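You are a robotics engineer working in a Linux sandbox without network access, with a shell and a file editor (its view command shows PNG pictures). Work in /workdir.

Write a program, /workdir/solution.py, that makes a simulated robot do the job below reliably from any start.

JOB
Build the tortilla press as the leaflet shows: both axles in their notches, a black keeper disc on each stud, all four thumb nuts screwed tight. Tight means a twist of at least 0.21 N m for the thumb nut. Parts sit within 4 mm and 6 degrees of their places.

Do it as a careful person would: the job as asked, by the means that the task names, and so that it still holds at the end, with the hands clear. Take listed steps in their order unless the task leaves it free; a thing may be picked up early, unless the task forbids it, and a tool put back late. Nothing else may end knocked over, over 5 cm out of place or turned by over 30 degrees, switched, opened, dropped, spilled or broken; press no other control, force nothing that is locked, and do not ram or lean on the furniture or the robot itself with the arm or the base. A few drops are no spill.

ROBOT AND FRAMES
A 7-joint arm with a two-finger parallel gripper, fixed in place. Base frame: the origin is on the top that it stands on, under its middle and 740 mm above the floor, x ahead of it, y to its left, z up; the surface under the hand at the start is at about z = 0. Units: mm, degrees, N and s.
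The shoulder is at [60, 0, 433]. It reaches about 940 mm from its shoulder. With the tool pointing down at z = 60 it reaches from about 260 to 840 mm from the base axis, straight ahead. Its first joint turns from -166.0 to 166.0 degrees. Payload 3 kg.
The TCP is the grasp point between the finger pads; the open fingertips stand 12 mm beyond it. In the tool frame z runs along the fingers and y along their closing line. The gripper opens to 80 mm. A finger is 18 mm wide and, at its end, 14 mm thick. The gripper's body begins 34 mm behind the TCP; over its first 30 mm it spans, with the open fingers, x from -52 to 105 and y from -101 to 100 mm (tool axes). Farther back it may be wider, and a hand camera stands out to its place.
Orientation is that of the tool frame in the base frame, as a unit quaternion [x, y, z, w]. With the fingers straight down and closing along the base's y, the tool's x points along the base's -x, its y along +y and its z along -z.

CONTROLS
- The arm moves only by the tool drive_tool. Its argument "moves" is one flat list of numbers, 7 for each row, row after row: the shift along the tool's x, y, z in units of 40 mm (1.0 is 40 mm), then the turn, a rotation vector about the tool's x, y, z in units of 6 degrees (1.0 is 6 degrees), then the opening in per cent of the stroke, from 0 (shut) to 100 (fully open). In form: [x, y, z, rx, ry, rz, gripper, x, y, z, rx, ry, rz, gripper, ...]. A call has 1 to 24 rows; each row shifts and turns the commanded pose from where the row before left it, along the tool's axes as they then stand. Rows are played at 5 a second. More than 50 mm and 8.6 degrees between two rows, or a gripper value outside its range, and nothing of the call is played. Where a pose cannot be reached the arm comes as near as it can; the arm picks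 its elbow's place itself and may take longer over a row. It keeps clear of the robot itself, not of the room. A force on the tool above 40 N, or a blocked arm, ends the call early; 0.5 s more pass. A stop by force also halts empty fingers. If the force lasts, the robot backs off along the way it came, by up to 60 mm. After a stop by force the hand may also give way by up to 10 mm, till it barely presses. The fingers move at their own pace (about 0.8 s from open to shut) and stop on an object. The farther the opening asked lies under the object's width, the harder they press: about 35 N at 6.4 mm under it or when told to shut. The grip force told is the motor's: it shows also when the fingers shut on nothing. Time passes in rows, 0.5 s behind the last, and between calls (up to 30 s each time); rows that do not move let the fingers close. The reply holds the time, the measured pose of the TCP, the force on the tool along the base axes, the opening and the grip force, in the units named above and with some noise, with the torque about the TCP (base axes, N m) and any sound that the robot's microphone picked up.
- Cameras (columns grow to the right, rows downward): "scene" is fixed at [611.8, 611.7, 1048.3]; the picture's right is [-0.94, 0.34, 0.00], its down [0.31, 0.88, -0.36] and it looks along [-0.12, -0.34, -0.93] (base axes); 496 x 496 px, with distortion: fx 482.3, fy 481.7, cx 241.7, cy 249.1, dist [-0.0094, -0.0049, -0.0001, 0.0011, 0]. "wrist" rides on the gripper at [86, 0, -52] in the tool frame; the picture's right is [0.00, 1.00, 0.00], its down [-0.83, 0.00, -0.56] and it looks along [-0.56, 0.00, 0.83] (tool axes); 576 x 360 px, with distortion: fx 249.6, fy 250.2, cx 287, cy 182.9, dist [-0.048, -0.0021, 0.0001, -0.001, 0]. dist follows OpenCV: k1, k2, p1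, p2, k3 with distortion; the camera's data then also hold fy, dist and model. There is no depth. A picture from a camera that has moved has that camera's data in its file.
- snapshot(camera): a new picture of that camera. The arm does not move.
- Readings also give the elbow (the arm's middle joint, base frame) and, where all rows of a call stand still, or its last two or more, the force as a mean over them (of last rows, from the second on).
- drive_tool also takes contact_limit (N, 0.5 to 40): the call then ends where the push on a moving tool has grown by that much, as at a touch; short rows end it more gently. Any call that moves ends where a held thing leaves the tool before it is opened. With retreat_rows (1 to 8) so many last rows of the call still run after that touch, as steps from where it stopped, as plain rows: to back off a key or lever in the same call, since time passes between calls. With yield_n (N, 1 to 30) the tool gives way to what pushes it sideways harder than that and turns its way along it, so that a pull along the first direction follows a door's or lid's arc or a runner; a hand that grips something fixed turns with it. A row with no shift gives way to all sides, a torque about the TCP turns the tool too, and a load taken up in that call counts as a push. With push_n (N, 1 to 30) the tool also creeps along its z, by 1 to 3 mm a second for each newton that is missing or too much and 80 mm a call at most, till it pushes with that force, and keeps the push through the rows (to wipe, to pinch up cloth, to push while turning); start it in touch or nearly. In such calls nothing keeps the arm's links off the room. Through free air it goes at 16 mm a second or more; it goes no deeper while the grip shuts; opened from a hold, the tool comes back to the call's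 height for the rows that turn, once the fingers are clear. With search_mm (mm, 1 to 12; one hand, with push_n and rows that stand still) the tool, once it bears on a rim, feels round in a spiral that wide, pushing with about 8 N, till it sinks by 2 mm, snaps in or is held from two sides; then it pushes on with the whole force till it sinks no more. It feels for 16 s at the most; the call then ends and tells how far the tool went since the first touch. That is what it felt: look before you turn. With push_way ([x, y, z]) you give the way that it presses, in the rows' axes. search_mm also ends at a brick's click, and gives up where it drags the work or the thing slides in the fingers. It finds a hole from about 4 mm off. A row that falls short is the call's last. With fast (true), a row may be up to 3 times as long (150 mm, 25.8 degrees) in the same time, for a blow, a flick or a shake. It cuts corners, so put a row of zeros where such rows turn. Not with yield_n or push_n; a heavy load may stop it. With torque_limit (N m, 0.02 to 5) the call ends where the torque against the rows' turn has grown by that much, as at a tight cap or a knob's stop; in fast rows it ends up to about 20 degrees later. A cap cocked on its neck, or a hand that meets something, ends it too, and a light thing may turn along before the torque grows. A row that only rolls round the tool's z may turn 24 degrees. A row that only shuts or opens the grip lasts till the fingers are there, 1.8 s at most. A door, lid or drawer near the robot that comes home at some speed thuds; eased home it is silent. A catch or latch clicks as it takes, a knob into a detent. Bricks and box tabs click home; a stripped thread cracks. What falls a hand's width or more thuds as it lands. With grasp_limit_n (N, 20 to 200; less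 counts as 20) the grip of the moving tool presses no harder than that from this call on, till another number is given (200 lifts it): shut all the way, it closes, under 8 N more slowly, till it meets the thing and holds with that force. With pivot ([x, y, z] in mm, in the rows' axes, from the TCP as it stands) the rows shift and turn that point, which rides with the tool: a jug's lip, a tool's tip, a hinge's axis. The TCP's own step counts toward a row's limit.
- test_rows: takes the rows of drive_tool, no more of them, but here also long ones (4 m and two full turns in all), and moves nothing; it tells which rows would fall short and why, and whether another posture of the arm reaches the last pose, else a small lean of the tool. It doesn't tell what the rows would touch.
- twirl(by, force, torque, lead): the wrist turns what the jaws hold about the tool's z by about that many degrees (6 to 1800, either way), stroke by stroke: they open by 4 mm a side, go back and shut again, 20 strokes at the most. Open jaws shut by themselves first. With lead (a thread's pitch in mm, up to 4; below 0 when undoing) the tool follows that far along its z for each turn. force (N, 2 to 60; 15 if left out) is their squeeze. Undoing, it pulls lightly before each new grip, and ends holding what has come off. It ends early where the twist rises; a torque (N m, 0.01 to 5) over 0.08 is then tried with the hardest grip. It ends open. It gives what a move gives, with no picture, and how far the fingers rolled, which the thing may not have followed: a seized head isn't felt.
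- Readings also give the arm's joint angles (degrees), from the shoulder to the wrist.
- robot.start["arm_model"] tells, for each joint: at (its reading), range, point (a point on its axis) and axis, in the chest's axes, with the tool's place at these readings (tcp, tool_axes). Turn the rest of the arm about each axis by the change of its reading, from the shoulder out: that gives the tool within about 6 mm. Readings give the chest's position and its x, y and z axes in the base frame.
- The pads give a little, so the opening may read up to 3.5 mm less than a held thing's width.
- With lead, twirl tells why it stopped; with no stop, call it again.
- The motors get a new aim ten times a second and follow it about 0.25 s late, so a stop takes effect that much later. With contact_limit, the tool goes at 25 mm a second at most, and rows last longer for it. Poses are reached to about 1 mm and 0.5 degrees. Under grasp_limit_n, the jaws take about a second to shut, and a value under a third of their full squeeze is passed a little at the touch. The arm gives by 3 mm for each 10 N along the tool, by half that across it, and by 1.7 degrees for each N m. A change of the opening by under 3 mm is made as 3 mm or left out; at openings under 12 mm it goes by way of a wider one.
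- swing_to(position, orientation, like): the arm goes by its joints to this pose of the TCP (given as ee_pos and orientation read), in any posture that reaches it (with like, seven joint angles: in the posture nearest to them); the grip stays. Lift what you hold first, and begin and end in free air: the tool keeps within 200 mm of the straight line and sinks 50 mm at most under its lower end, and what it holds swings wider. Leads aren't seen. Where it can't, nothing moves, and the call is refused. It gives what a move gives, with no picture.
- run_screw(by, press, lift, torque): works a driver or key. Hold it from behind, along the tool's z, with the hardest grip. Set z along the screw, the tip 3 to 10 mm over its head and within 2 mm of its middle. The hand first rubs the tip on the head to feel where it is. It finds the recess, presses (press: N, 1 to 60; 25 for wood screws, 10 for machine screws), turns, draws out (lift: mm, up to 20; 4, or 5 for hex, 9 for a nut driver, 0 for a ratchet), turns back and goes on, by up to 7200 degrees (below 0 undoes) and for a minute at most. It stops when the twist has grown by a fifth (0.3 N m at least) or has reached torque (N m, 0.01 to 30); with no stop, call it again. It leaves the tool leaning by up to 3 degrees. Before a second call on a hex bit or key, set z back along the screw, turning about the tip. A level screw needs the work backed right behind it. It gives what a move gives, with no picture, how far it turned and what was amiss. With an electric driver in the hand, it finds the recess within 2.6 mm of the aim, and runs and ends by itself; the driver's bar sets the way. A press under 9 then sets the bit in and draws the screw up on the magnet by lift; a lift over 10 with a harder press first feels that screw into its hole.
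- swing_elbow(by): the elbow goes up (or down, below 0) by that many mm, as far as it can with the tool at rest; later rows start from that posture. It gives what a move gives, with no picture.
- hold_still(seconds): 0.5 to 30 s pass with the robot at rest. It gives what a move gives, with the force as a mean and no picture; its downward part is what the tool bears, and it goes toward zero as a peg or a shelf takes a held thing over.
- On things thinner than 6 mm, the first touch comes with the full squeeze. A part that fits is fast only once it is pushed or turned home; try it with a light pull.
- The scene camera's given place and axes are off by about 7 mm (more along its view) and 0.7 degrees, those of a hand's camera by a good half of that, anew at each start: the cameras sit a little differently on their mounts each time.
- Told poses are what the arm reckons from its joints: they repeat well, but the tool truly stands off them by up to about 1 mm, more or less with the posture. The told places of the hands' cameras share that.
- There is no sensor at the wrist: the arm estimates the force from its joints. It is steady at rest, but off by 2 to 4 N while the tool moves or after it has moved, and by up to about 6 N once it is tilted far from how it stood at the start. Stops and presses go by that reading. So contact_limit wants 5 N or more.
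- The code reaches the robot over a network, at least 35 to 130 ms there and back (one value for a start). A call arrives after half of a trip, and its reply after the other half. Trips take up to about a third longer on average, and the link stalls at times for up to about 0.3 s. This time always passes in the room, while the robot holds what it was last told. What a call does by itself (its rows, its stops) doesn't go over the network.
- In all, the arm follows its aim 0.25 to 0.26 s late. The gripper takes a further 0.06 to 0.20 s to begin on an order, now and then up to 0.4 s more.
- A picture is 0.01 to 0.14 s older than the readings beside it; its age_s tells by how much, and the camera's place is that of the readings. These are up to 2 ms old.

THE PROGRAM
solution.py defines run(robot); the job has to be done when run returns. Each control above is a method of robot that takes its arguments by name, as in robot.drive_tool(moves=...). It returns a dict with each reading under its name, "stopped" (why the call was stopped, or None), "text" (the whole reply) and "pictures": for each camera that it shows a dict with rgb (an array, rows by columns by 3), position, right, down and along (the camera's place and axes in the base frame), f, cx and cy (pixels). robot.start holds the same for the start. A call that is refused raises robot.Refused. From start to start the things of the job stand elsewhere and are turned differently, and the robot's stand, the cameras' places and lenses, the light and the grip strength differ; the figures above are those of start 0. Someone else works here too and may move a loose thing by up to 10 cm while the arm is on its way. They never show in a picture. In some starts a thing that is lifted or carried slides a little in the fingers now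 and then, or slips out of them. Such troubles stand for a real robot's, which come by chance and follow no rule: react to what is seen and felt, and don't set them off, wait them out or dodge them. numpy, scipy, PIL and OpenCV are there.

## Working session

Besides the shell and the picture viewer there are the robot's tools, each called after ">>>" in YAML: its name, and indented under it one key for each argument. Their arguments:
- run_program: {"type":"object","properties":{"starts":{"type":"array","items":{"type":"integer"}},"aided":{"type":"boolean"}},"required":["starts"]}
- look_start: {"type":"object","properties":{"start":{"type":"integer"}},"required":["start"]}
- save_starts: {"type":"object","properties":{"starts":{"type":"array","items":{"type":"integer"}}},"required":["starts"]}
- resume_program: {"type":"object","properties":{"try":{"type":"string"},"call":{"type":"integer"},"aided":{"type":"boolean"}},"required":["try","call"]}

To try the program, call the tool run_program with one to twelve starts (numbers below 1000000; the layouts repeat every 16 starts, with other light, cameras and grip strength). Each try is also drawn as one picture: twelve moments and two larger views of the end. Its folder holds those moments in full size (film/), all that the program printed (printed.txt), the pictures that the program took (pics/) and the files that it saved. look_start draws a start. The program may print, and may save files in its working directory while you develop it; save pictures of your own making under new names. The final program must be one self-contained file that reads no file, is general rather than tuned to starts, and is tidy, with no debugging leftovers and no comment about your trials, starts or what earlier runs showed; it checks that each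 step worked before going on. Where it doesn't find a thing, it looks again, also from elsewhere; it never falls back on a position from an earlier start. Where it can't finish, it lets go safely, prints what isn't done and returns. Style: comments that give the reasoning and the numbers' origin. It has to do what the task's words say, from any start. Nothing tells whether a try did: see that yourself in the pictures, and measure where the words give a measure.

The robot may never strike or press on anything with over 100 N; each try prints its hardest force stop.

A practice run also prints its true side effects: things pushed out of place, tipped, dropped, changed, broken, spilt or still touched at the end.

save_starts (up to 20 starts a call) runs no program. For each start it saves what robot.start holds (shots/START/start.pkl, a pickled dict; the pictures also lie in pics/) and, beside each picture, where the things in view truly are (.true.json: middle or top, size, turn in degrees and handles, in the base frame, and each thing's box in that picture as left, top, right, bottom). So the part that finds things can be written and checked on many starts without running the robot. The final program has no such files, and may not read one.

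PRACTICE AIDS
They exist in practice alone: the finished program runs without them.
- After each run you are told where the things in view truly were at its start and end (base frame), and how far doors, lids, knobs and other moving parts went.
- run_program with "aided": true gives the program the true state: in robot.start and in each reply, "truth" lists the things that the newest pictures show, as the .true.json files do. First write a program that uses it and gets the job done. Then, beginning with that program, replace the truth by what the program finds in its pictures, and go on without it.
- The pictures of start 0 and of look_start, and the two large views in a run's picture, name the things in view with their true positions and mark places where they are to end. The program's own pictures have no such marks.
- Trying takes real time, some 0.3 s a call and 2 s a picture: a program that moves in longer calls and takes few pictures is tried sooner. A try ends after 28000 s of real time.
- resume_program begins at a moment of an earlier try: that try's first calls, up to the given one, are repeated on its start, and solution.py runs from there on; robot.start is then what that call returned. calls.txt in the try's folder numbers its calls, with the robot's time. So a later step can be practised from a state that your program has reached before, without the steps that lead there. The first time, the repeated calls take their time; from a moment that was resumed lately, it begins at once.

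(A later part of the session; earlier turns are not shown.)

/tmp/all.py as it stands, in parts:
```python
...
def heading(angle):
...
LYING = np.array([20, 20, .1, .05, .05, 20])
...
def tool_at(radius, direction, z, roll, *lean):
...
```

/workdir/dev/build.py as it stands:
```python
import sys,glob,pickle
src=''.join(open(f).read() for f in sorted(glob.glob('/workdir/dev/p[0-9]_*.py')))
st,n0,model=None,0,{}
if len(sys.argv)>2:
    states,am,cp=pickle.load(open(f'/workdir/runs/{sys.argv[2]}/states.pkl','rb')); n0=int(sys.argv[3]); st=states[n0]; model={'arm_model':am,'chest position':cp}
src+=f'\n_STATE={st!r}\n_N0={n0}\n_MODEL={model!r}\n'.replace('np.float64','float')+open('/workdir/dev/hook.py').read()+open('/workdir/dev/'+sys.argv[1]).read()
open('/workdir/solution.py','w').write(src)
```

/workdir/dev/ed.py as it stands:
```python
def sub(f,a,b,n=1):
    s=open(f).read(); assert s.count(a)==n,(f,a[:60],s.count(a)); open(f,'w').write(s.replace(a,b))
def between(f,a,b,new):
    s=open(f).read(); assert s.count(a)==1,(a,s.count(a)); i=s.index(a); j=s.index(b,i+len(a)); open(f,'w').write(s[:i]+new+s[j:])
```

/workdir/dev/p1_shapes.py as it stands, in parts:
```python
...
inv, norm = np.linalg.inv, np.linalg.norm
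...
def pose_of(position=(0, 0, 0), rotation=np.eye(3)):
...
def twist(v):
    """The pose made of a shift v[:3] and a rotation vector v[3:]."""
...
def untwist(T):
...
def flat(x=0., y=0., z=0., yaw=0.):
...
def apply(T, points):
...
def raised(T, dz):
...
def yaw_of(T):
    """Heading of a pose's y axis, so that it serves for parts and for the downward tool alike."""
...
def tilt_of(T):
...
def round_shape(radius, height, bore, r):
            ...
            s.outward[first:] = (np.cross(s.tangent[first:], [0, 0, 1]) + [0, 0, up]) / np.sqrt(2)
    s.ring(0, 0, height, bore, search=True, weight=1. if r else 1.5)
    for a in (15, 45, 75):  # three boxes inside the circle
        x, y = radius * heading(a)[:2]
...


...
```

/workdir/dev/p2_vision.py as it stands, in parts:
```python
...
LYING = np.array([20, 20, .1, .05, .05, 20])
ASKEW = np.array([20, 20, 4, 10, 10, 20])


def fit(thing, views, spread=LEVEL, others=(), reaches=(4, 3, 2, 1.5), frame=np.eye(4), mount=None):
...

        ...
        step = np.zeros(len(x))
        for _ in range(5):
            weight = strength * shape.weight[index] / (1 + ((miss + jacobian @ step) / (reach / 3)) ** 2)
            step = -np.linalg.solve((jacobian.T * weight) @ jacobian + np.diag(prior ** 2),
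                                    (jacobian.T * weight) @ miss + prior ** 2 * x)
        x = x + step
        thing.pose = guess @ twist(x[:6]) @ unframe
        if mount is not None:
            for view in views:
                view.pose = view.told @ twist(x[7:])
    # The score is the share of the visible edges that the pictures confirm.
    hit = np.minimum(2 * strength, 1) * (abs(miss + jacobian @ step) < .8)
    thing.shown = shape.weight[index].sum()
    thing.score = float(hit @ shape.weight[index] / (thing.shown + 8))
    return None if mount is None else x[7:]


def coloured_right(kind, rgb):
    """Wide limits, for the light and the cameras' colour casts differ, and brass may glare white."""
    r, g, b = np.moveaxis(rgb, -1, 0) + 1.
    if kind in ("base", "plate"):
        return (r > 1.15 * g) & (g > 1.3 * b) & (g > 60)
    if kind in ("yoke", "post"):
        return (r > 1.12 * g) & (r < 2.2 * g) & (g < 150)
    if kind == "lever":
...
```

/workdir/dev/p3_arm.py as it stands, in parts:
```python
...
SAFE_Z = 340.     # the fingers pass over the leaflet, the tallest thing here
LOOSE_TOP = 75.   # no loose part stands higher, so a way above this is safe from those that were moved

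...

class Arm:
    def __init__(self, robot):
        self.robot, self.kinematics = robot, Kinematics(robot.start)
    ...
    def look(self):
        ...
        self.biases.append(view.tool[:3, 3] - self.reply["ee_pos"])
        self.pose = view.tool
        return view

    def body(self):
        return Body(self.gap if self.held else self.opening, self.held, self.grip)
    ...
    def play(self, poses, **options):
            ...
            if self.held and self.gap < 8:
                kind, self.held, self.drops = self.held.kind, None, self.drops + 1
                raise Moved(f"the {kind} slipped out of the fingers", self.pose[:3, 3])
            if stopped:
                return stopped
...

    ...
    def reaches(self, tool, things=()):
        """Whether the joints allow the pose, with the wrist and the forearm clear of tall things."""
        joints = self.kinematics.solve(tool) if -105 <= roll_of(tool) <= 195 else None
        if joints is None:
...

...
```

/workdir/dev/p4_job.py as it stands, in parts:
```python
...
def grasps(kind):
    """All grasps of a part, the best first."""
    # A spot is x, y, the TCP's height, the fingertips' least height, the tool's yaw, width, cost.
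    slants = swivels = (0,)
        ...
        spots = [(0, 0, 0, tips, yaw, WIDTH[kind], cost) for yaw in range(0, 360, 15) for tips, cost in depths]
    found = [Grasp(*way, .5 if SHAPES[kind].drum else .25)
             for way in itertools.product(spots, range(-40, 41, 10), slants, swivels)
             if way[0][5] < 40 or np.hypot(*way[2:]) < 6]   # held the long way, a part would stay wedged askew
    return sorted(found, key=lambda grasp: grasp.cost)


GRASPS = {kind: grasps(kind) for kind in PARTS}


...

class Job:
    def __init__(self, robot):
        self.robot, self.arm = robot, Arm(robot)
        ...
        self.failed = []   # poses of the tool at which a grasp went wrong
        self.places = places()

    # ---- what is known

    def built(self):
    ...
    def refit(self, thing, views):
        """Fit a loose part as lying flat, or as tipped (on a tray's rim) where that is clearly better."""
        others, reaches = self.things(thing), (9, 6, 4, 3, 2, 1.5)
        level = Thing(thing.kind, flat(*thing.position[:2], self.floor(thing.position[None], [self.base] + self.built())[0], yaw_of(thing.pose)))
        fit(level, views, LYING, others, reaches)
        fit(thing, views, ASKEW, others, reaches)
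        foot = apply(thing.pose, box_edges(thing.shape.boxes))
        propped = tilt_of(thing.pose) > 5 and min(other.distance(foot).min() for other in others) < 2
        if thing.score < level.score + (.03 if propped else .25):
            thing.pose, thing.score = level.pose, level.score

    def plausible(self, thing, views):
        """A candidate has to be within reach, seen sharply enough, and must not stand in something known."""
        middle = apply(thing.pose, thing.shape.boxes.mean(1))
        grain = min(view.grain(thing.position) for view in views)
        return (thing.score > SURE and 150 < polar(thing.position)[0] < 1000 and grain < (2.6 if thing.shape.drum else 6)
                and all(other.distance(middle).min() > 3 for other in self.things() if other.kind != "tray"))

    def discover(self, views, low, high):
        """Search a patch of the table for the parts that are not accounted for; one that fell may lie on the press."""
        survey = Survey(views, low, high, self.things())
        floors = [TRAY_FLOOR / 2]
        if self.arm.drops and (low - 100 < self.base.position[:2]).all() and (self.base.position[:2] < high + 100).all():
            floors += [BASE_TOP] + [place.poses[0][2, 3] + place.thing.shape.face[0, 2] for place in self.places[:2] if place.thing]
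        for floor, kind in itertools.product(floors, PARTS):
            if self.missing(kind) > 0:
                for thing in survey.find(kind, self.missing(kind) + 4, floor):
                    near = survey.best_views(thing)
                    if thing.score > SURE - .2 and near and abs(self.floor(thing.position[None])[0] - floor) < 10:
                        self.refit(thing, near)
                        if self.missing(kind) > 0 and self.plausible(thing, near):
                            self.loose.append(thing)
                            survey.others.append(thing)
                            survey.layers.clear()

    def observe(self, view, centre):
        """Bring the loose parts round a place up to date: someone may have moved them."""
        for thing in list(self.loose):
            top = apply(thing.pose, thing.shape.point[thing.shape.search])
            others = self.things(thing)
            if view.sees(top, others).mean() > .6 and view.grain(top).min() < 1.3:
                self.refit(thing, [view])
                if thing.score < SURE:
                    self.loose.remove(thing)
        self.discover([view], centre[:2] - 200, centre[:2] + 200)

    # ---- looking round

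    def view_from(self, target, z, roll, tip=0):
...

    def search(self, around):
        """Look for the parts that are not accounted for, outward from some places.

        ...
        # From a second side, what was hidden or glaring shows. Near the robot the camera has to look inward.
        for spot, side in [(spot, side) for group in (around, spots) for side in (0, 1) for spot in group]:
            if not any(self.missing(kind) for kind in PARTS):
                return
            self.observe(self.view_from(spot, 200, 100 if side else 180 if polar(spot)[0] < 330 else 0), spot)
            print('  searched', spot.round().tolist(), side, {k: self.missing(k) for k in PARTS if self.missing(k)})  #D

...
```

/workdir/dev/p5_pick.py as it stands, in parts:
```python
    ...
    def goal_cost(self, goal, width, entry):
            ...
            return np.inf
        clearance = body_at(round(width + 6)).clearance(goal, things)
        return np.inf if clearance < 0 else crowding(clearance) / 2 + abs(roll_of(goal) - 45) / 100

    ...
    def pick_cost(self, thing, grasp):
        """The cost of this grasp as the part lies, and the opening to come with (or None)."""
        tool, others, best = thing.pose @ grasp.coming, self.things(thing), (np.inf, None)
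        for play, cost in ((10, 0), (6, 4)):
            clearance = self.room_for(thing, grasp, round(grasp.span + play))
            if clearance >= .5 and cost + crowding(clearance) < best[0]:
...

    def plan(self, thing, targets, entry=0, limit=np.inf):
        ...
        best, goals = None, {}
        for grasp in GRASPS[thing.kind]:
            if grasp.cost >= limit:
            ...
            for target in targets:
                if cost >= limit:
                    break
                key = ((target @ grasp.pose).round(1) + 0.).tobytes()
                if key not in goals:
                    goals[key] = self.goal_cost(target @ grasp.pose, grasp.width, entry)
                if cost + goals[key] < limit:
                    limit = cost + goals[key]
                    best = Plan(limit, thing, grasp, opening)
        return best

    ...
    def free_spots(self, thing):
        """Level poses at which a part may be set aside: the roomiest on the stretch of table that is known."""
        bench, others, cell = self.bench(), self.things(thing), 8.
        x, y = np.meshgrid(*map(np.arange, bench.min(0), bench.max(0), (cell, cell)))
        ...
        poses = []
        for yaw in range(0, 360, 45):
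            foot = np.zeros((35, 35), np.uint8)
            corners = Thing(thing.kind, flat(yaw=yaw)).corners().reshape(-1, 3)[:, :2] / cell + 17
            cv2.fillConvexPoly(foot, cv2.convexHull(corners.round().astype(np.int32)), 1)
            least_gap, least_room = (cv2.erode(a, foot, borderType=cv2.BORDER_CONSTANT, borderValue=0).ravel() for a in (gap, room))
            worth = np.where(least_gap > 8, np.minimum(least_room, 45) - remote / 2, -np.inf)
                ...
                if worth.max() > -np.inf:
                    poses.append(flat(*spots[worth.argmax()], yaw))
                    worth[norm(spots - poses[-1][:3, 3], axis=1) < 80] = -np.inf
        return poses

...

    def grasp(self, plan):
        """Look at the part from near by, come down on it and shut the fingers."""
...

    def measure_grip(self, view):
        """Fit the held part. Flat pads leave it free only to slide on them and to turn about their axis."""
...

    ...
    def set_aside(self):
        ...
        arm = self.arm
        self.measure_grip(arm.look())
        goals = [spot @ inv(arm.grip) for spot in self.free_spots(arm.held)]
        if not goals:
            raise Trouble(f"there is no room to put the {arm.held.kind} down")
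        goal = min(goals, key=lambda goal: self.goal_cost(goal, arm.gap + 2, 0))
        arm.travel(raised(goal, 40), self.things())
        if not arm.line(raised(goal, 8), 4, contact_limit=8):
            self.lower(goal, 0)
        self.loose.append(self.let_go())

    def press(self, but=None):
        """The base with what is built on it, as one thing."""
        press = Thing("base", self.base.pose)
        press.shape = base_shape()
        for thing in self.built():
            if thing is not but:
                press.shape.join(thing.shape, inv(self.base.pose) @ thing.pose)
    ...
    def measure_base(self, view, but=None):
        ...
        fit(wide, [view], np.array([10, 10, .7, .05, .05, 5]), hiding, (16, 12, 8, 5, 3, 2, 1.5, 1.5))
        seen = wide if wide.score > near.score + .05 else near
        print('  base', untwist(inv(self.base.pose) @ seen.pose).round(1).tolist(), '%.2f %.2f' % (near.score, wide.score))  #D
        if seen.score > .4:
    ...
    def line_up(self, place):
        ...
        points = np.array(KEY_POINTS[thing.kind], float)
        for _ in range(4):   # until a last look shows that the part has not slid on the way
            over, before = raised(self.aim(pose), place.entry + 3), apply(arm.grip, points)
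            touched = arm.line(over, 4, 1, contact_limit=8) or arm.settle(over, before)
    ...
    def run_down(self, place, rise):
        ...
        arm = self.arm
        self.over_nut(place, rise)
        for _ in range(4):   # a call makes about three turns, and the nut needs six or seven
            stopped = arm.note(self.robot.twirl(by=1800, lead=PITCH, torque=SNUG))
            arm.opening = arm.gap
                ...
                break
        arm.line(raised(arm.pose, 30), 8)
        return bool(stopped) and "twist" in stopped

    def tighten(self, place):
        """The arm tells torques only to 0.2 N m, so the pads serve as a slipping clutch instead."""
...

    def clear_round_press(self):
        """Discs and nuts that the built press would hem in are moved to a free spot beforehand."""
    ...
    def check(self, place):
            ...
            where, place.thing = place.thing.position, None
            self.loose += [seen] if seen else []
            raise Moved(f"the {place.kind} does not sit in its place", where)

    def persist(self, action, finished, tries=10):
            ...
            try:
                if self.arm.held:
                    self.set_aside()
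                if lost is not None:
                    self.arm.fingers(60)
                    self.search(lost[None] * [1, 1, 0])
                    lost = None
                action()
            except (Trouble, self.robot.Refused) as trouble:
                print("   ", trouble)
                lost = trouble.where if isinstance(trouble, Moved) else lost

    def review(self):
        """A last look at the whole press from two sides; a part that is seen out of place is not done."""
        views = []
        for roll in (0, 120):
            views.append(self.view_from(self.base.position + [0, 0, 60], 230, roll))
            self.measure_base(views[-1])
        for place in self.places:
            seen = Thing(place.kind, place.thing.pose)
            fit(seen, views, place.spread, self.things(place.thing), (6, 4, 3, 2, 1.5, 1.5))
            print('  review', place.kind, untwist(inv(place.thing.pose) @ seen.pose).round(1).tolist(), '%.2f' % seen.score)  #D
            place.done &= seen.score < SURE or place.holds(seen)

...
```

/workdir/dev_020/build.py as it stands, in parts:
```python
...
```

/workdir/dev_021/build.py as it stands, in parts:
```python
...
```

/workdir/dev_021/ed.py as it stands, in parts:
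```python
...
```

```bash
cd /workdir/dev; python - <<'E'
from ed import *
f='p1_shapes.py'
sub(f,'''    s.ring(0, 0, height, bore, search=True, weight=1. if r else 1.5)
''','''        s.ring(0, 0, z, bore, search=up > 0, weight=1. if r else 1.5)
''')
f='p3_arm.py'
sub(f,'''class Arm:
''','''class Fell(Moved):
    """The same for a part that may have tipped over."""


class Arm:
''')
sub(f,'''                kind, self.held, self.drops = self.held.kind, None, self.drops + 1
                raise Moved(f"the {kind} slipped out of the fingers", self.pose[:3, 3])
''','''                thing, self.held, self.drops = self.held, None, self.drops + 1
                way = np.array([start] + part)   # the arm notices some two rows late
                row = max(0, norm(way[:, :3, 3] - self.pose[:3, 3], axis=1).argmin() - 2)
                raise Fell(f"the {thing.kind} slipped out of the fingers", apply(way[row] @ self.grip, middle_of(thing.shape)))
''')
sub(f,"joints = self.kinematics.solve(tool) if -105 <= roll_of(tool) <= 195 else None","joints = self.kinematics.solve(tool) if tool[2, 2] < -.45 and -105 <= roll_of(tool) <= 195 else None")

f='p4_job.py'
sub(f,'''GRASPS = {kind: grasps(kind) for kind in PARTS}
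''','''class Rescue:
    """A grasp from any side, for a part that has toppled: the pads lie flat on it from the start."""

    def __init__(self, pose, width, cost):
        self.pose = self.coming = pose
        self.width, self.span, self.slant, self.cost = width, width, 0, cost


def rescues(kind):
    # A spot is x, y, z, the tool's yaw, width, cost.
    if kind == "post":
        spots = [(0, y, z, yaw, 32, abs(y) / 4) for y in (0, -9, 9) for z in (10, 21, 32, 43, 54) for yaw in (90, -90)]
        spots += [(0, 0, z, yaw, 46, 1) for z in (10, 21, 32, 43, 54) for yaw in (0, 180)]
    elif kind == "yoke":
        spots = [(0, y, z, yaw, 52.6, 0) for y in (-57.5, 57.5) for z in (18, 24) for yaw in (0, 180)]
    elif SHAPES[kind].drum:
        spots = [(0, 0, SHAPES[kind].drum[1] / 2, yaw, WIDTH[kind], 0) for yaw in range(0, 360, 15)]
    else:
        return []
    part = Thing(kind, flat(z=500))   # high over the table, so that only the part itself is in the way
    found = [Rescue(flat(x, y, z, yaw) @ DOWN @ twist([0, 0, 0, 0, tip, 0]), width, 10 + cost)
             for x, y, z, yaw, width, cost in spots for tip in range(-175, 180, 10)]
    return [grasp for grasp in found if body_at(round(grasp.width + 8)).clearance(part.pose @ grasp.pose, [part]) > 2]


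@functools.lru_cache(None)
def ways_to_hold(kind, fallen):
    """The best first."""
    return sorted(grasps(kind) + (rescues(kind) if fallen else []), key=lambda grasp: grasp.cost)
''')
sub(f,'''    found = [Grasp(*way, .5 if SHAPES[kind].drum else .25)
             for way in itertools.product(spots, range(-40, 41, 10), slants, swivels)
             if way[0][5] < 40 or np.hypot(*way[2:]) < 6]   # held the long way, a part would stay wedged askew
    return sorted(found, key=lambda grasp: grasp.cost)
''','''    return [Grasp(*way, .5 if SHAPES[kind].drum else .25)
            for way in itertools.product(spots, range(-40, 41, 10), slants, swivels)
            if way[0][5] < 40 or np.hypot(*way[2:]) < 6]   # held the long way, a part would stay wedged askew
''')
sub(f,'''    """All grasps of a part, the best first."""
''','')
sub(f,'''class Job:
''','''def awry(pose):
    """The cost of setting a part down on an edge; far more on a side, which only leads to another try."""
    return tilt_of(pose) / (4 if pose[2, 2] > .5 else 1)


class Job:
''')
sub(f,'''        self.places = places()

''','''        self.places = places()
        self.random = np.random.default_rng(0)

''')
sub(f,'''        others, reaches = self.things(thing), (9, 6, 4, 3, 2, 1.5)
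''','''        others, reaches = self.things(thing), (9, 6, 4, 3, 2, 1.5)
        if thing.witnesses:   # one picture does not tell all of a free pose, but the score is the new pictures' alone
            fit(thing, thing.witnesses + views, FREE, others, reaches[1:])
            return fit(thing, views, np.full(6, .2), others, (2, 1.5))
''')
sub(f,'''        if thing.score < level.score + (.03 if propped else .25):
''','''        sunk = (self.floor(foot) - foot[:, 2]).max() > 3
        if sunk or thing.score < level.score + (.03 if propped else .25):
''')
sub(f,'''        """A candidate has to be within reach, seen sharply enough, and must not stand in something known."""
''','''        """A candidate has to be within reach, seen sharply enough, and must not stand in something known."""
        if thing.kind == "lever" and not np.any([view.sees(apply(thing.pose, thing.shape.face * 1.2)) for view in views], 0).all():
            return False   # it takes both ends to tell which has the axle
''')
between(f,"    def discover(self","    def observe(",'''    def discover(self, views, low, high):
        """Search a patch of the table for the parts that are not accounted for."""
        survey = Survey(views, low, high, self.things())
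        for kind in PARTS:
            for thing in survey.find(kind, self.missing(kind) + 4) if self.missing(kind) > 0 else ():
                near = survey.best_views(thing)
                if thing.score > SURE - .2 and near and self.floor(thing.position[None], [self.base])[0] <= TRAY_FLOOR:
                    self.refit(thing, near)
                    if self.missing(kind) > 0 and self.plausible(thing, near):
                        self.loose.append(thing)
                        survey.others.append(thing)
                        survey.layers.clear()

    def hunt(self, views, centre):
        """The same round a place where a part fell: it may lean on something, or have toppled."""
        for kind in PARTS:
            if self.missing(kind) > 0:
                others, props = self.things(), [self.base] + self.built() + self.loose
                hunt = Hunt(views, centre, others, lambda points: self.floor(points, props))
                found = [thing for thing in hunt.find(kind, self.random) if self.plausible(thing, views)]
                print('  hunt', kind, centre.round().tolist(), [(apply(t.pose, middle_of(t.shape)).round().tolist(), t.pose[2, :3].round(2).tolist(), round(t.score, 2), round(t.shown)) for t in found[:3]])  #D
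                if found:
                    thing = found[0]
                    self.loose.append(thing)
                    if thing.pose[2, 2] < np.cos(np.radians(6)):
                        thing.witnesses = views
                    else:
                        self.refit(thing, views)

''')
sub(f,'''    def search(self, around):
''','''    def views_round(self, spot):
        """Three pictures of a place from well apart. Near the robot the camera has to look inward."""
        rolls = (100, 185, -100) if polar(spot)[0] < 330 else (0, 110, -100 if polar(spot)[0] > 650 else 185)
        return [self.view_from(spot * [1, 1, 0], 210, roll) for roll in rolls]

    def search(self, around):
''')
sub(f,'''        for spot, side in [(spot, side) for group in (around, spots) for side in (0, 1) for spot in group]:
            if not any(self.missing(kind) for kind in PARTS):
                return
            self.observe(self.view_from(spot, 200, 100 if side else 180 if polar(spot)[0] < 330 else 0), spot)
''','''        views = []
        for spot, side in [(spot, side) for group in (around, spots) for side in (0, 1) for spot in group]:
            if not any(self.missing(kind) for kind in PARTS):
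                return
            views.append(self.view_from(spot, 200, 100 if side else 180 if polar(spot)[0] < 330 else 0))
            self.observe(views[-1], spot)
            if side and self.arm.drops:   # what fell may have rolled away, or knocked something over
                self.hunt(sorted((view for view in views if view.sees(spot[None])[0]), key=lambda view: view.grain(spot))[:3], spot)
''')

f='p2_vision.py'
sub(f,'''ASKEW = np.array([20, 20, 4, 10, 10, 20])
''','''ASKEW = np.array([20, 20, 4, 10, 10, 20])
FREE = np.full(6, 10.)
''')
s=open(f).read()
s+='''
    def find(self, kind, random):
        """Fitted candidates of the right colour, the best first."""
        middle, found, tried = middle_of(SHAPES[kind]), [], []
        # A post is a plain block but for its notch and hole, a lever but for its axle.
        turns = {"post": 180 * np.eye(4, 3), "lever": [(0, 0, 0), (0, 0, 180)]}.get(kind, [(0, 0, 0)])
        twins = [pose_of(middle) @ twist([0, 0, 0, *turn]) @ pose_of(-middle) for turn in turns]
        for pose in self.guesses(kind, random):
            if len(tried) == 8 or any(norm(untwist(inv(other) @ pose)) < 8 for other in tried):
                continue
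            tried.append(pose)
            for twin in twins:
                thing = Thing(kind, pose_of(pose[:3, 3], Rotation.from_matrix(pose[:3, :3]).as_matrix()) @ twin)
                fit(thing, self.views, FREE, self.others, (5, 4, 3, 2, 1.5))
                if thing.shape.drum and thing.pose[2, 2] < 0:
                    thing.pose = thing.pose @ pose_of(middle) @ FACES[3] @ pose_of(-middle)
                inside = apply(thing.pose, thing.shape.face)
                colours = np.vstack([view.read(view.smooth, view.project(inside)[None])[0] for view in self.views])
                if coloured_right(kind, colours).mean() > .3:
                    found.append(thing)
        return sorted(found, key=lambda thing: (.4 - thing.score) * thing.shown)
'''
open(f,'w').write(s)

f='p5_pick.py'
sub(f,'''        clearance = body_at(round(width + 6)).clearance(goal, things)
        return np.inf if clearance < 0 else''','''        body = body_at(round(width + 6))
        tips = apply(goal, body.points[body.points[:, 2] > 0])
        clearance = body.clearance(goal, things) if (tips[:, 2] > self.floor(tips) - 2).all() else -1
        return np.inf if clearance < 0 else''')
sub(f,'''        tool, others, best = thing.pose @ grasp.coming, self.things(thing), (np.inf, None)
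        for play, cost in ((10, 0), (6, 4)):
''','''        tool, others, best = thing.pose @ grasp.coming, self.things(thing), (np.inf, None)
        for play, cost in ((10, 0), (6, 4)) if tool[2, 2] < STEEP else ():
''')
sub('p3_arm.py',"tool[2, 2] < -.45 and","tool[2, 2] < STEEP and")
sub('p3_arm.py','''LOOSE_TOP = 75. ''','''STEEP = -.45      # the tool's z has to point down more than this, 63 degrees from the vertical
LOOSE_TOP = 75. ''')
sub(f,"for grasp in GRASPS[thing.kind]:","for grasp in ways_to_hold(thing.kind, bool(thing.witnesses)):")
sub(f,'''                    goals[key] = self.goal_cost(target @ grasp.pose, grasp.width, entry)
                if cost + goals[key] < limit:
                    limit = cost + goals[key]
''','''                    goals[key] = self.goal_cost(target @ grasp.pose, grasp.width, entry) + awry(target)
                if cost + goals[key] < limit:
                    limit = cost + goals[key]
''')
sub(f,'''                if cost >= limit:
                    break
                key''','''                if cost + awry(target) >= limit:
                    break
                key''')
sub(f,'''        """Level poses at which a part may be set aside: the roomiest on the stretch of table that is known."""
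''','''        """Poses at which a part may be set aside: the roomiest on the stretch of table that is known.

        The hand can't always turn a toppled part fully upright. It may then be set on an edge, from
        which it settles on its foot, or on a side, to be turned further with a new grasp.
        """
        turns = FACES[:1]
        if thing.witnesses:
            leans = {"post": (15,), "yoke": (20, 35), "disc": (20, 40), "nut": (20, 35)}.get(thing.kind, ())
            turns = turns + [twist([0, 0, 0, 0, side * lean, 0]) for lean in leans for side in (-1, 1)]
            turns += [face for face in RESTS[thing.kind] if abs(face[2, 2]) < .5 and not thing.shape.drum]
''')
between(f,"        for yaw in range(0, 360, 45):\n            foot","            least_gap",'''        for turn, yaw in itertools.product(turns, range(0, 360, 45)):
            turn = flat(yaw=yaw) @ turn @ pose_of(-middle_of(thing.shape))
            corners, foot = Thing(thing.kind, turn).corners().reshape(-1, 3), np.zeros((35, 35), np.uint8)
            cv2.fillConvexPoly(foot, cv2.convexHull((corners[:, :2] / cell + 17).round().astype(np.int32)), 1)
''')
sub(f,'''                    poses.append(flat(*spots[worth.argmax()], yaw))
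                    worth[norm(spots - poses[-1][:3, 3], axis=1) < 80] = -np.inf
''','''                    spot = spots[worth.argmax()]
                    poses.append(flat(*spot) @ raised(turn, -corners[:, 2].min()))
                    worth[norm(spots - spot, axis=1) < 80] = -np.inf
''')
between(f,"    def grasp(self, plan):","    def measure_grip(",'''    def come_down(self, plan):
        """Look at the part from near by and bring the fingers down to it. Returns whether they got there."""
        arm, thing, grasp = self.arm, plan.thing, plan.grasp
        print('  plan %s cost %.1f open %d' % (thing.kind, plan.cost, plan.opening), untwist(grasp.pose @ inv(DOWN)).round().tolist(), untwist(inv(grasp.pose) @ grasp.coming)[3:].round().tolist(), 'tilt %.0f' % tilt_of(plan.tool()))  #D
        self.failed.append(plan.tool())   # until it has worked, so that a next try takes another grasp
        arm.opening = plan.opening
        arm.travel(arm.within_reach(plan.tool() @ flat(z=-75)), self.things())
        views = [arm.look()]
        moved = (Fell if thing.witnesses else Moved)(f"the {thing.kind} is not where it was", thing.position)
        self.observe(views[0], thing.position)
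        if thing not in self.loose or norm(thing.position - moved.where) > 8:
            raise moved
        if self.room_for(thing, grasp, plan.opening) < -1:   # the hand's model is that much on the safe side
            raise Trouble(f"from near by, the {thing.kind} calls for another grasp")
        depth = min(55, thing.corners()[..., 2].max() - plan.tool()[2, 3] + FINGERTIP + 8)
        arm.line(plan.tool() @ flat(z=-depth), 8, 1, contact_limit=12)
        views.append(arm.look())
        self.refit(thing, views)
        last = Thing(thing.kind, thing.pose)   # the earlier picture alone would vouch for a part that has gone since
        fit(last, views[1:], np.ones(6), self.things(thing), (2, 1.5))
        print('  take', thing.position.round(1).tolist(), round(yaw_of(thing.pose), 1), 'score %.2f last %.2f' % (thing.score, last.score), 'tilt %.1f' % tilt_of(thing.pose))  #D
        if last.score < .35:
            self.loose.remove(thing)
            arm.line(arm.pose @ flat(z=-30))
            raise moved
        arm.settle(plan.tool() @ flat(z=-depth), within=.7)
        arm.line(plan.tool(), 3, 1, contact_limit=8)
        return untwist(inv(plan.tool()) @ arm.pose)[2] > -2.5

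    def take(self, plan):
        arm, thing, grasp = self.arm, plan.thing, plan.grasp
        there = self.come_down(plan)
        if there:
            arm.fingers(0)
        print('  gap', arm.gap, arm.reply['gripper_force'], untwist(inv(plan.tool()) @ arm.pose).round(1).tolist())  #D
        if not there or not grasp.width - 4.5 < arm.gap < grasp.span + 2:
            arm.fingers(plan.opening)
            arm.line(plan.tool() @ flat(z=-55), 8)
            raise Trouble(f"the fingers did not get round the {thing.kind}")
        self.failed.pop()
        self.loose.remove(thing)
        arm.held, arm.squared = thing, inv(grasp.pose)
        arm.grip = inv(twist(untwist(inv(plan.tool()) @ arm.pose) * SLIDING)) @ arm.squared
        arm.line(raised(arm.pose, 25), 6, 1, contact_limit=25)

    def draw_near(self, plate):
        """Too far out for a good hold, the plate is drawn nearer with the shut fingers hooked behind its bar."""
        arm, others = self.arm, self.things(plate)
        side = np.sign(plate.pose[:3, 0] @ (SHOULDER - plate.position))
        way, points = side * plate.pose[:3, 0] * [1, 1, 0], apply(plate.pose, box_edges(plate.shape.boxes) + [0, 0, 1])
        for tip in (20, 30, 40, 50):
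            # The fingertips' lowest edge is 14 mm under the bar's top, and the fingers pass the bar by 4 mm.
            edge = flat(8 - side * (17 + 14 * np.tan(np.radians(tip))), 0, 30, 90 - 90 * side)
            hook = Rescue(edge @ DOWN @ twist([0, 0, 0, 0, tip, 0]) @ pose_of([9, 0, -FINGERTIP]), 0, 0)
            tool, free = plate.pose @ hook.pose, 0
            while (free < 70 and all(other.distance(points + (free + 5) * way).min() > 3 for other in others)
                   and body_at(0).clearance(flat(*(free + 5) * way) @ tool, others) > 3):
                free += 5
            if free >= 15 and polar(plate.position)[0] > 700 and self.pick_cost(plate, hook)[0] < 15:
                there = self.come_down(Plan(0, plate, hook, 0))
                if there:
                    start = arm.pose
                    arm.line(flat(*(free + 4) * way) @ start, 4, 1, contact_limit=20)
                    plate.pose = flat(*((arm.pose - start)[:3, 3] @ way - 4) * way) @ plate.pose
                    self.failed.pop()
                arm.line(flat(*-4 * way) @ arm.pose @ flat(z=-30), 8)
                return True
        return False

''')
between(f,"        self.measure_grip(arm.look())\n        goals = [spot","    def press(",'''        self.measure_grip(arm.look())
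        spots = self.free_spots(arm.held)
        if not spots:
            raise Trouble(f"there is no room to put the {arm.held.kind} down")
        goal = min(spots, key=lambda spot: self.goal_cost(spot @ inv(arm.grip), arm.gap + 2, 0) + awry(spot)) @ inv(arm.grip)
        arm.travel(raised(goal, 40), self.things())
        if not arm.line(raised(goal, 8), 4, contact_limit=8):
            self.lower(goal, 0)
        thing = self.let_go()
        self.loose.append(thing)
        if thing.witnesses:   # see how it has settled
            views = self.views_round(thing.position)
            self.loose.remove(thing)
            self.hunt(views, thing.position)

''')
sub(f,'''        seen = wide if wide.score > near.score + .05 else near
''','''        if near.shown < 100:   # the plate in the fingers can hide all but a stud, too little to go by
            return True
        seen = wide if wide.score > near.score + .05 else near
''')
sub('p3_arm.py','''        self.pose = view.tool
''','''        self.pose = view.tool
        if self.held:
            self.held.pose = self.pose @ self.grip
''')
sub(f,'''        self.over_nut(place, rise)
        for _ in range(4): ''','''        self.over_nut(place, rise)
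        wrist = arm.reply["joint angles"][6]
        for _ in range(4): ''')
sub(f,'''        arm.line(raised(arm.pose, 30), 8)
        return bool(stopped)''','''        arm.line(raised(arm.pose, 30), 8)
        back = wrist - arm.reply["joint angles"][6]   # twirling may leave the last joint next to its stop
        arm.play([arm.pose @ flat(yaw=turn) for turn in np.linspace(0, back, int(abs(back) / 20) + 2)[1:]])
        return bool(stopped)''')
between(f,"        for _ in range(4):\n            things = [thing for thing in self.loose if thing.kind == place.kind]","    def clear_round_press",'''        for _ in range(5):
            things = [thing for thing in self.loose if thing.kind == place.kind]
            if not things:
                raise Moved(f"there is no {place.kind} in sight", self.base.position)
            thing = max(things, key=lambda thing: len(thing.witnesses))   # one that has tipped over is seen to first
            plan = None if thing.witnesses else self.plan_for(things, place)
            if place.kind == "plate" and (not plan or plan.grasp.slant > 12) and not thing.witnesses and self.draw_near(thing):
                continue
            cost = plan.cost if plan else np.inf
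            detour = cost > AWKWARD and self.plan(thing, self.free_spots(thing), limit=cost - 15)
            if detour:
                self.take(detour)
                self.set_aside()
                continue
            plan = plan or self.plan_for(things, place)
            if plan:
                return self.take(plan)
            if not self.make_room(thing):
                self.loose.remove(thing)   # it may have been seen wrongly
                raise (Fell if thing.witnesses else Moved)(f"there is no room for the fingers at the {place.kind}", thing.position)
        raise Trouble(f"the {place.kind} could not be brought within good reach")

''')
sub(f,'''            self.loose += [seen] if seen else []
            raise Moved(f"the {place.kind} does not sit''','''            self.loose += [seen] if seen else []
            raise Fell(f"the {place.kind} does not sit''')
between(f,"                if self.arm.held:\n                    self.set_aside()\n","    def review",'''                if self.arm.held:
                    self.set_aside()
                    self.refind_base()   # the failed try may have pushed it
                if lost and any(self.missing(kind) for kind in PARTS):
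                    self.arm.fingers(60)
                    if isinstance(lost, Fell):
                        self.hunt(self.views_round(lost.where), lost.where)
                    self.search(lost.where[None] * [1, 1, 0])
                lost = None
                action()
            except (Trouble, self.robot.Refused) as trouble:
                print("   ", trouble)
                lost = trouble if isinstance(trouble, Moved) else lost

''')
E
cat f1.py
```

```text
from lay import *
_mark=lambda j:0
for s in map(int,sys.argv[1:]):
    job=layout(s); out=[]; t0=time.time()
    for t in job.loose:
        if tilt_of(t.pose)<5 or t.kind=='lever': t.pose=flat(*t.position[:2],job.floor(t.position[None])[0],yaw_of(t.pose))
    def desc(p):
        c=Body(p.opening).clearance(p.tool(),job.things(p.thing))
        return f'{p.thing.kind}{p.cost:.0f}'+(f'(c{c:.0f})' if c<6 else '')+''.join(f'{n}{v:.0f}' for n,v in zip('tsw',(tilt_of(p.grasp.pose),*untwist(inv(p.grasp.pose)@p.grasp.coming)[[3,5]])) if abs(v)>1)+('L' if p.grasp.width>45 else '')
    a=job.arm
    def grasp(p):
        out.append(desc(p)); job.loose.remove(p.thing); a.held=p.thing; a.grip=inv(p.grasp.pose); a.gap=p.grasp.width; a.pose=p.tool()
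    def line(goal,*x,**k): a.pose=goal
    def aside():
        goals=[spot @ inv(a.grip) for spot in job.free_spots(a.held)]; g=min(goals, key=lambda goal: job.goal_cost(goal, a.gap + 2, 0))
        a.held.pose=g@a.grip; out.append(f'->{a.held.position[:2].round().astype(int).tolist()}'); job.loose.append(a.held); a.held=None
    job.grasp=grasp; a.line=line; a.fingers=lambda *x,**k:out.append('drag'); job.set_aside=aside
    job.clear_round_press(); out.append('|')
    for place in job.places:
        try: job.fetch(place)
        except Trouble as e: out.append(f'**{e}**')
        a.held=None; place.thing=Thing(place.kind,job.base.pose@place.poses[0])
    print(s,' '.join(out),'%.0fs'%(time.time()-t0),flush=True)
```

```bash
cd /workdir/dev; python - <<'E'
from ed import *
sub('f1.py',"job.grasp=grasp; a.line=line;","""def come(p): out.append('hook%.0f'%tilt_of(p.tool())); a.pose=p.tool(); job.failed.append(0); return True
    job.take=grasp; job.come_down=come; a.line=line;""")
sub('f1.py',"job.failed.append(0)","job.failed.append(np.eye(4))")
E
(python f1.py 0 1 2 3 4 5 6 7 > /tmp/k0 2>&1 & python f1.py 14 8 9 10 11 12 13 15 > /tmp/k1 2>&1; wait); cat /tmp/k0 /tmp/k1
```

```text
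0 | yoke8L plate8t10s10 post3 post5t10 lever10 disc4 disc4 disc2 disc12(c4) nut6 nut6 nut6 nut6 12s
1 | yoke8L plate10t20s-10 post3 post4 lever1 disc4 disc4 disc2 disc7t10 nut6 nut6 nut10 nut12 11s
2 | yoke8L plate23t20s25 post3 post4 lever10 disc4 disc4 disc3 disc3 nut6 nut6 nut8 nut12 13s
3 | yoke8L plate18t20s25 post6t10 post3 lever9t30 disc4 disc4 disc2 disc22(c2) nut6 nut6 nut8 nut18(c3) 21s
4 | yoke9L plate8t10s10 post3 post26(c2)t10s5L ->[147, 412] post3 lever10t30 disc4 disc4 disc2 disc19(c3)t10 nut6 nut6 nut8 nut51(c2)t40 21s
5 | yoke8L plate21t30s25 post3 post7t10 lever10 disc4 disc4 disc3 disc8t10 nut6 nut6 nut6 nut7 14s
6 | yoke8L plate13t10s20 post3 post12L lever9t30 disc4 disc4 disc2 disc3 nut6 nut6 nut6 nut27t40 16s
7 | yoke8L plate8t20s5 post7L post13w20 lever2 disc4 disc4 disc2 disc7 nut6 nut6 nut6 nut8 13s
14 | yoke7L plate19t20s25 post4 post10t20 lever8t30 disc5 disc5 disc3 disc8t10 nut6 nut6 nut6 nut6 16s
8 | yoke12t10L hook40 plate3s5 post4 post8t10 lever9 disc5 disc5 disc3 disc3 nut6 nut6 nut6 nut8 12s
9 | yoke13t20L plate13s25 post3 post4 lever10 disc4 disc4 disc2 disc21(c1) nut6 nut6 nut8 nut12 17s
10 | yoke10t10L plate12t30s-5 post3 post15s20 lever1 disc4 disc4 disc8 disc15(c5)t10 nut6 nut6 nut11t10 nut14(c5) 16s
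  early disc [407.0, 241.0, 0.0] inf
11 disc20(c2)t10 ->[166, 479] | yoke16t10s-10 plate18t20s25 post7L post9s-10 lever2 disc4 disc4 disc2 disc2 nut6 nut8 nut16t20 nut25(c2)t10 22s
12 | yoke13t20L plate14t30 post3 post18s-20 lever10t30 disc4 disc4 disc8t10 disc15(c6)t10 nut6 nut6 nut6 nut8 13s
13 | yoke8L plate5t10s5 post3 post7t20 lever10 disc4 disc5 disc4 disc8t10 nut6 nut6 nut8 nut14(c5) 12s
15 | yoke8L plate6t20 post4 post12L lever10 disc4 disc4 disc2 disc4 nut6 nut6 nut8 nut14(c5) 11s
```

```bash
cd /workdir/dev; cat > t3.py <<'E'
from lay import *
for s in (2,14,3,5,9,11,6,8):
    job=layout(s); plate=[t for t in job.loose if t.kind=='plate'][0]
    y=[t for t in job.loose if t.kind=='yoke'][0]; job.loose.remove(y); job.places[0].thing=Thing('yoke',job.base.pose@job.places[0].poses[0])
    others=job.things(plate); side=np.sign(plate.pose[:3,0]@(SHOULDER-plate.position))
    way, points = side * plate.pose[:3, 0] * [1, 1, 0], apply(plate.pose, box_edges(plate.shape.boxes) + [0, 0, 1])
    rad=-heading(polar(plate.position)[1])
    def fr(w):
        free=0
        while free<70 and all(o.distance(points+(free+5)*w).min()>3 for o in others): free+=5
        return free,min(others,key=lambda o:o.distance(points+(free+5)*w).min()).kind
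    out=[]
    for tip in (20,30,40,50):
        edge = flat(8 - side * (17 + 14 * np.tan(np.radians(tip))), 0, 30, 90 - 90 * side)
        hook = Rescue(edge @ DOWN @ twist([0, 0, 0, 0, tip, 0]) @ pose_of([9, 0, -FINGERTIP]), 0, 0); tool=plate.pose@hook.pose
        out.append((round(roll_of(tool)),job.arm.reaches(tool),job.arm.reaches(raised(tool,25)),round(job.room_for(plate,hook,0))))
    print(s,'r %.0f'%polar(plate.position)[0],'ang %.0f'%np.degrees(np.arccos(way@rad)),fr(way),fr(rad),out)
E
python t3.py; grep -n "top plate" -A12 ../runs/021_start34/debug.txt | cut -c1-120 | head -24
```

```text
2 r 863 ang 25 (40, 'tray') (45, 'tray') [(156, False, False, 30), (156, False, False, 30), (156, False, False, 30), (156, False, False, 30)]
14 r 857 ang 16 (40, 'tray') (45, 'tray') [(164, False, False, 30), (164, False, False, 30), (164, False, False, 30), (164, False, False, 30)]
3 r 859 ang 25 (40, 'tray') (45, 'tray') [(156, False, False, 30), (156, False, False, 30), (156, False, False, 30), (156, False, False, 30)]
5 r 861 ang 31 (70, 'tray') (45, 'tray') [(210, False, False, 30), (210, False, False, 30), (210, False, False, 30), (210, False, False, 30)]
9 r 837 ang 26 (40, 'tray') (45, 'tray') [(155, False, False, 30), (155, False, False, 30), (155, False, True, 30), (155, False, True, 30)]
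11 r 857 ang 24 (40, 'tray') (45, 'tray') [(157, False, False, 30), (157, False, False, 30), (157, False, False, 30), (157, False, False, 30)]
6 r 843 ang 31 (70, 'tray') (45, 'tray') [(211, False, False, 30), (211, False, False, 30), (211, False, False, 30), (211, False, False, 28)]
8 r 828 ang 26 (45, 'tray') (50, 'tray') [(154, False, False, 30), (154, False, True, 30), (154, True, True, 30), (155, True, True, 30)]
18:[63] top plate
19-[63]   plan plate cost 23.2 open 48 [8.0, 12.0, 47.0, -16.0, -16.0, -89.0] [25.0, -0.0, 0.0]
20-  take [863.9, 316.3, 4.1] 177.1 score 0.74 last 0.88 tilt 0.1
21-  stop stopped in row 7: the force on the tool changed by as much as was asked; the commanded pose now lies 47.9
22-  gap 29.6 20.8 [-0.4, -0.1, -1.8, -0.6, -0.1, -0.4]
23-  stop stopped in row 8: the force on the tool changed by as much as was asked; the commanded pose now lies 0.0
24-    the plate slipped out of the fingers
25-[73]   searched [833.0, 298.0, 0.0] 0 {}
26-  plan plate cost 17.9 open 48 [8.0, 0.0, 47.0, -16.0, -16.0, -89.0] [25.0, -0.0, 0.0]
27-  take [862.5, 306.7, 4.1] 173.0 score 0.76 last 0.87 tilt 0.1
28-  stop stopped in row 7: the force on the tool changed by as much as was asked; the commanded pose now lies 48.3
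29-  gap 29.6 21.3 [0.3, -0.5, -2.3, -0.4, -0.1, -0.0]
30-  stop stopped in row 6: the held thing left the tool; the commanded pose is now the measured one 0.0
```

```bash
cd /workdir/dev; cat > t4.py <<'E'
from lay import *
job=layout(2); K=job.arm.kinematics; print(K.range.tolist())
for z in (40,65):
  for t in (0,20,30,40,50,60):
    best=None
    for r in range(700,960,4):
        T=tool_at(r,20,z,180)@twist([0,0,0,0,t,0]); q=K.solve(T)
        if q is not None: best=r,q.round().tolist()
    print(z,t,best)
for s in (2,14,3,5,9,11,6,8):
    job=layout(s); plate=[t for t in job.loose if t.kind=='plate'][0]; print(s,np.sign(plate.pose[:3,0]@(SHOULDER-plate.position)),apply(inv(job.trays[np.argmin([norm(t.position-plate.position) for t in job.trays])].pose),plate.position))
E
python t4.py; for r in 020_start19 020_start22 020_start25 020_start27 020_start30 021_start37 021_start38 021_start43 021_start46; do echo $r; grep "top plate" -A16 ../runs/$r/debug.txt | grep -E "plan|gap|    the" | cut -c1-110 | head -6; done
```

```text
[[-164.0, 164.0], [-99.0, 99.0], [-164.0, 164.0], [6.0, 174.0], [-164.0, 164.0], [-33.0, 179.0], [-209.0, 119.0]]
40 0 (776, [20.0, 82.0, 0.0, 43.0, 0.0, 55.0, -180.0])
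40 20 (832, [20.0, 88.0, 0.0, 38.0, -0.0, 34.0, -180.0])
40 30 (844, [20.0, 88.0, 0.0, 43.0, -0.0, 19.0, -180.0])
40 40 (852, [20.0, 91.0, 0.0, 42.0, -0.0, 7.0, -180.0])
40 50 (848, [20.0, 94.0, 0.0, 43.0, 0.0, -7.0, -180.0])
40 60 (828, [20.0, 95.0, 0.0, 49.0, 0.0, -23.0, -180.0])
65 0 (784, [20.0, 81.0, 0.0, 40.0, 0.0, 59.0, -180.0])
65 20 (836, [20.0, 83.0, 0.0, 43.0, -0.0, 34.0, -180.0])
65 30 (856, [20.0, 87.0, 0.0, 39.0, -0.0, 23.0, -180.0])
65 40 (864, [20.0, 90.0, 0.0, 40.0, -0.0, 10.0, -180.0])
65 50 (864, [20.0, 94.0, 0.0, 38.0, -0.0, -2.0, -180.0])
65 60 (848, [20.0, 95.0, 0.0, 44.0, 0.0, -19.0, -180.0])
2 1.0 [ -0.1 -45.9   2.7]
14 1.0 [ -1.2 -46.    2.7]
3 1.0 [ 0.8 46.2  2.5]
5 1.0 [25.1 51.4  1.8]
9 1.0 [  1.1 -45.9   2.2]
11 1.0 [ 0.6 46.2  2.2]
6 1.0 [23.2 51.4 -0.8]
8 1.0 [ 1.5 45.7  2.8]
020_start19
[84]   plan plate cost 17.8 open 48 [8.0, 0.0, 47.0, -16.0, -16.0, -89.0] [25.0, -0.0, 0.0]
  gap 29.7 20.0 [0.6, 0.6, -2.0, -0.5, -0.1, 0.1]
    the plate slipped out of the fingers
  plan plate cost 10.1 open 42 [8.0, 0.0, 42.0, -8.0, -8.0, -90.0] [15.0, 0.0, -0.0]
  gap 29.4 20.2 [0.1, -0.1, -0.3, -0.1, 0.3, -0.2]
  plan plate cost 7.6 open 40 [8.0, 0.0, 40.0, -8.0, -8.0, -90.0] [10.0, -0.0, 0.0]
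020_start22
[61]   plan plate cost 12.6 open 45 [8.0, 0.0, 44.0, 8.0, 8.0, -90.0] [20.0, -0.0, -0.0]
  gap 30.0 23.8 [0.2, 0.5, -0.1, -0.4, -0.1, 0.0]
  plan plate cost 2.6 open 36 [8.0, 0.0, 35.0, 8.0, 8.0, -90.0] [0.0, -0.0, 0.0]
  gap 25.9 23.9 [-0.5, -0.2, 0.5, -0.2, 0.1, 0.1]
[93]   plan post cost 3.2 open 42 [0.0, 2.0, 57.0, 0.0, 0.0, 90.0] [0.0, 0.0, 0.0]
020_start25
[70]   plan plate cost 10.2 open 42 [8.0, 0.0, 42.0, -8.0, -8.0, -90.0] [15.0, 0.0, -0.0]
  gap 28.9 32.0 [0.1, -0.0, -0.3, -0.5, 0.2, 0.4]
  plan plate cost 2.7 open 36 [8.0, 0.0, 35.0, -8.0, -8.0, -90.0] [0.0, 0.0, 0.0]
  gap 25.9 31.9 [0.0, -0.3, -0.3, -0.2, -0.2, -0.0]
[99]   plan post cost 3.2 open 42 [0.0, 2.0, 57.0, 0.0, 0.0, 90.0] [0.0, 0.0, 0.0]
020_start27
020_start30
[65]   plan plate cost 18.4 open 48 [8.0, 0.0, 47.0, -16.0, 16.0, 89.0] [-25.0, 0.0, 0.0]
  gap 29.2 38.8 [-0.6, -0.6, -1.6, 0.4, -0.4, 0.1]
  plan plate cost 6.1 open 40 [8.0, 0.0, 38.0, 0.0, 0.0, -90.0] [10.0, 0.0, 0.0]
[79]   plan plate cost 8.2 open 40 [8.0, 0.0, 40.0, -8.0, 8.0, 90.0] [-10.0, 0.0, 0.0]
  gap 28.1 38.9 [-0.4, -0.4, -0.2, 0.5, 0.1, -0.3]
021_start37
[60]   plan plate cost 20.8 open 48 [8.0, 0.0, 48.0, 24.0, 24.0, -88.0] [25.0, 0.0, 0.0]
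    the plate is not where it was
  plan plate cost 23.1 open 48 [8.0, -12.0, 47.0, 16.0, 16.0, -89.0] [25.0, 0.0, -0.0]
    the plate is not where it was
  plan plate cost 25.4 open 48 [8.0, -24.0, 46.0, 8.0, 8.0, -90.0] [25.0, 0.0, -0.0]
  gap 29.2 23.4 [-0.2, 1.0, -1.8, -0.5, 0.0, 0.2]
021_start38
[62]   plan plate cost 12.6 open 45 [8.0, 0.0, 44.0, 8.0, 8.0, -90.0] [20.0, -0.0, -0.0]
  gap 29.8 25.6 [-0.5, 0.8, -0.1, -0.6, -0.0, 0.4]
  plan plate cost 2.6 open 36 [8.0, 0.0, 35.0, 8.0, 8.0, -90.0] [0.0, -0.0, 0.0]
  gap 26.0 25.7 [0.0, 0.0, 0.9, -0.1, 0.1, 0.0]
[95]   plan post cost 3.2 open 42 [0.0, 2.0, 57.0, 0.0, 0.0, 90.0] [0.0, 0.0, 0.0]
021_start43
[79]   plan plate cost 15.0 open 48 [8.0, 0.0, 46.0, -8.0, -8.0, -90.0] [25.0, -0.0, 0.0]
  gap 28.9 43.2 [0.5, 0.2, -1.0, -0.6, -0.1, -0.1]
  plan plate cost 5.0 open 38 [8.0, 0.0, 37.0, -8.0, -8.0, -90.0] [5.0, 0.0, 0.0]
  gap 26.8 42.6 [0.3, 0.3, -0.8, -0.6, -0.1, 0.2]
021_start46
[51]   plan plate cost 18.8 open 48 [8.0, 0.0, 47.0, -16.0, -16.0, -89.0] [25.0, -0.0, 0.0]
  gap 29.8 20.0 [-0.3, 1.0, -0.9, -0.7, -0.2, -0.1]
    the plate slipped out of the fingers
  plan plate cost 16.1 open 48 [8.0, 0.0, 46.0, -8.0, -8.0, -90.0] [25.0, -0.0, 0.0]
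  gap 29.3 20.1 [1.2, -1.2, -1.0, -0.6, 0.2, -0.0]
    the plate slipped out of the fingers
```

```bash
cd /workdir/dev; grep -n "top plate" -A2 ../runs/021_start46/debug.txt | cut -c1-100; cat > e5.py <<'E'
def run(robot):
    rec=_Rec(robot); rec.quiet=True
    try:
        job=Job(rec); _load(job,_STATE); arm=job.arm
        plate=[t for t in job.loose if t.kind=='plate'][0]
        for N in (8,14):
            way=-heading(polar(plate.position)[1]); spot=apply(plate.pose,np.array([12,0,20.]))+60*way
            arm.opening=0
            tool=tool_at(*polar(spot),spot[2],0)@twist([0,0,0,0,-20,0])@flat(z=-13)
            _bi.print(arm.reaches(tool),polar(spot))
            arm.travel(raised(tool,50),job.things()); v=arm.look(); job.refit(plate,[v]); P=plate.pose.copy()
            arm.line(raised(tool,-8),2,contact_limit=6); _bi.print(arm.pose[:3,3],arm.reply['force'])
            a=arm.pose
            arm.play([a]*2+[flat(*way*2*k)@a for k in range(11)],push_n=N,push_way=(-a[2,:3]).tolist()); _bi.print((arm.pose-a)[:3,3],arm.reply['force'],arm.reply['stopped'])
            arm.line(raised(arm.pose,50),8); v=arm.look()
            best=None
            for d in (0,10,20):
                t=Thing('plate',flat(*way*d)@P); fit(t,[v],LYING,(),(9,6,4,3,2,1.5))
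                if not best or t.score>best.score: best=t
            plate.pose=best.pose; _bi.print('moved',(plate.pose-P)[:3,3]@way,untwist(inv(P)@plate.pose),best.score)
    finally: rec.save()
E
python build.py e5.py 021_start46 51
```

```text
15:[51] top plate
16-[51]   plan plate cost 18.8 open 48 [8.0, 0.0, 47.0, -16.0, -16.0, -89.0] [25.0, -0.0, 0.0]
17-  take [825.5, -382.2, 3.5] 137.5 score 0.75 last 0.91 tilt 0.1
--
57:GAVE UP the top plate could not be put in place
58:[114] GAVE UP 12 top plate
```

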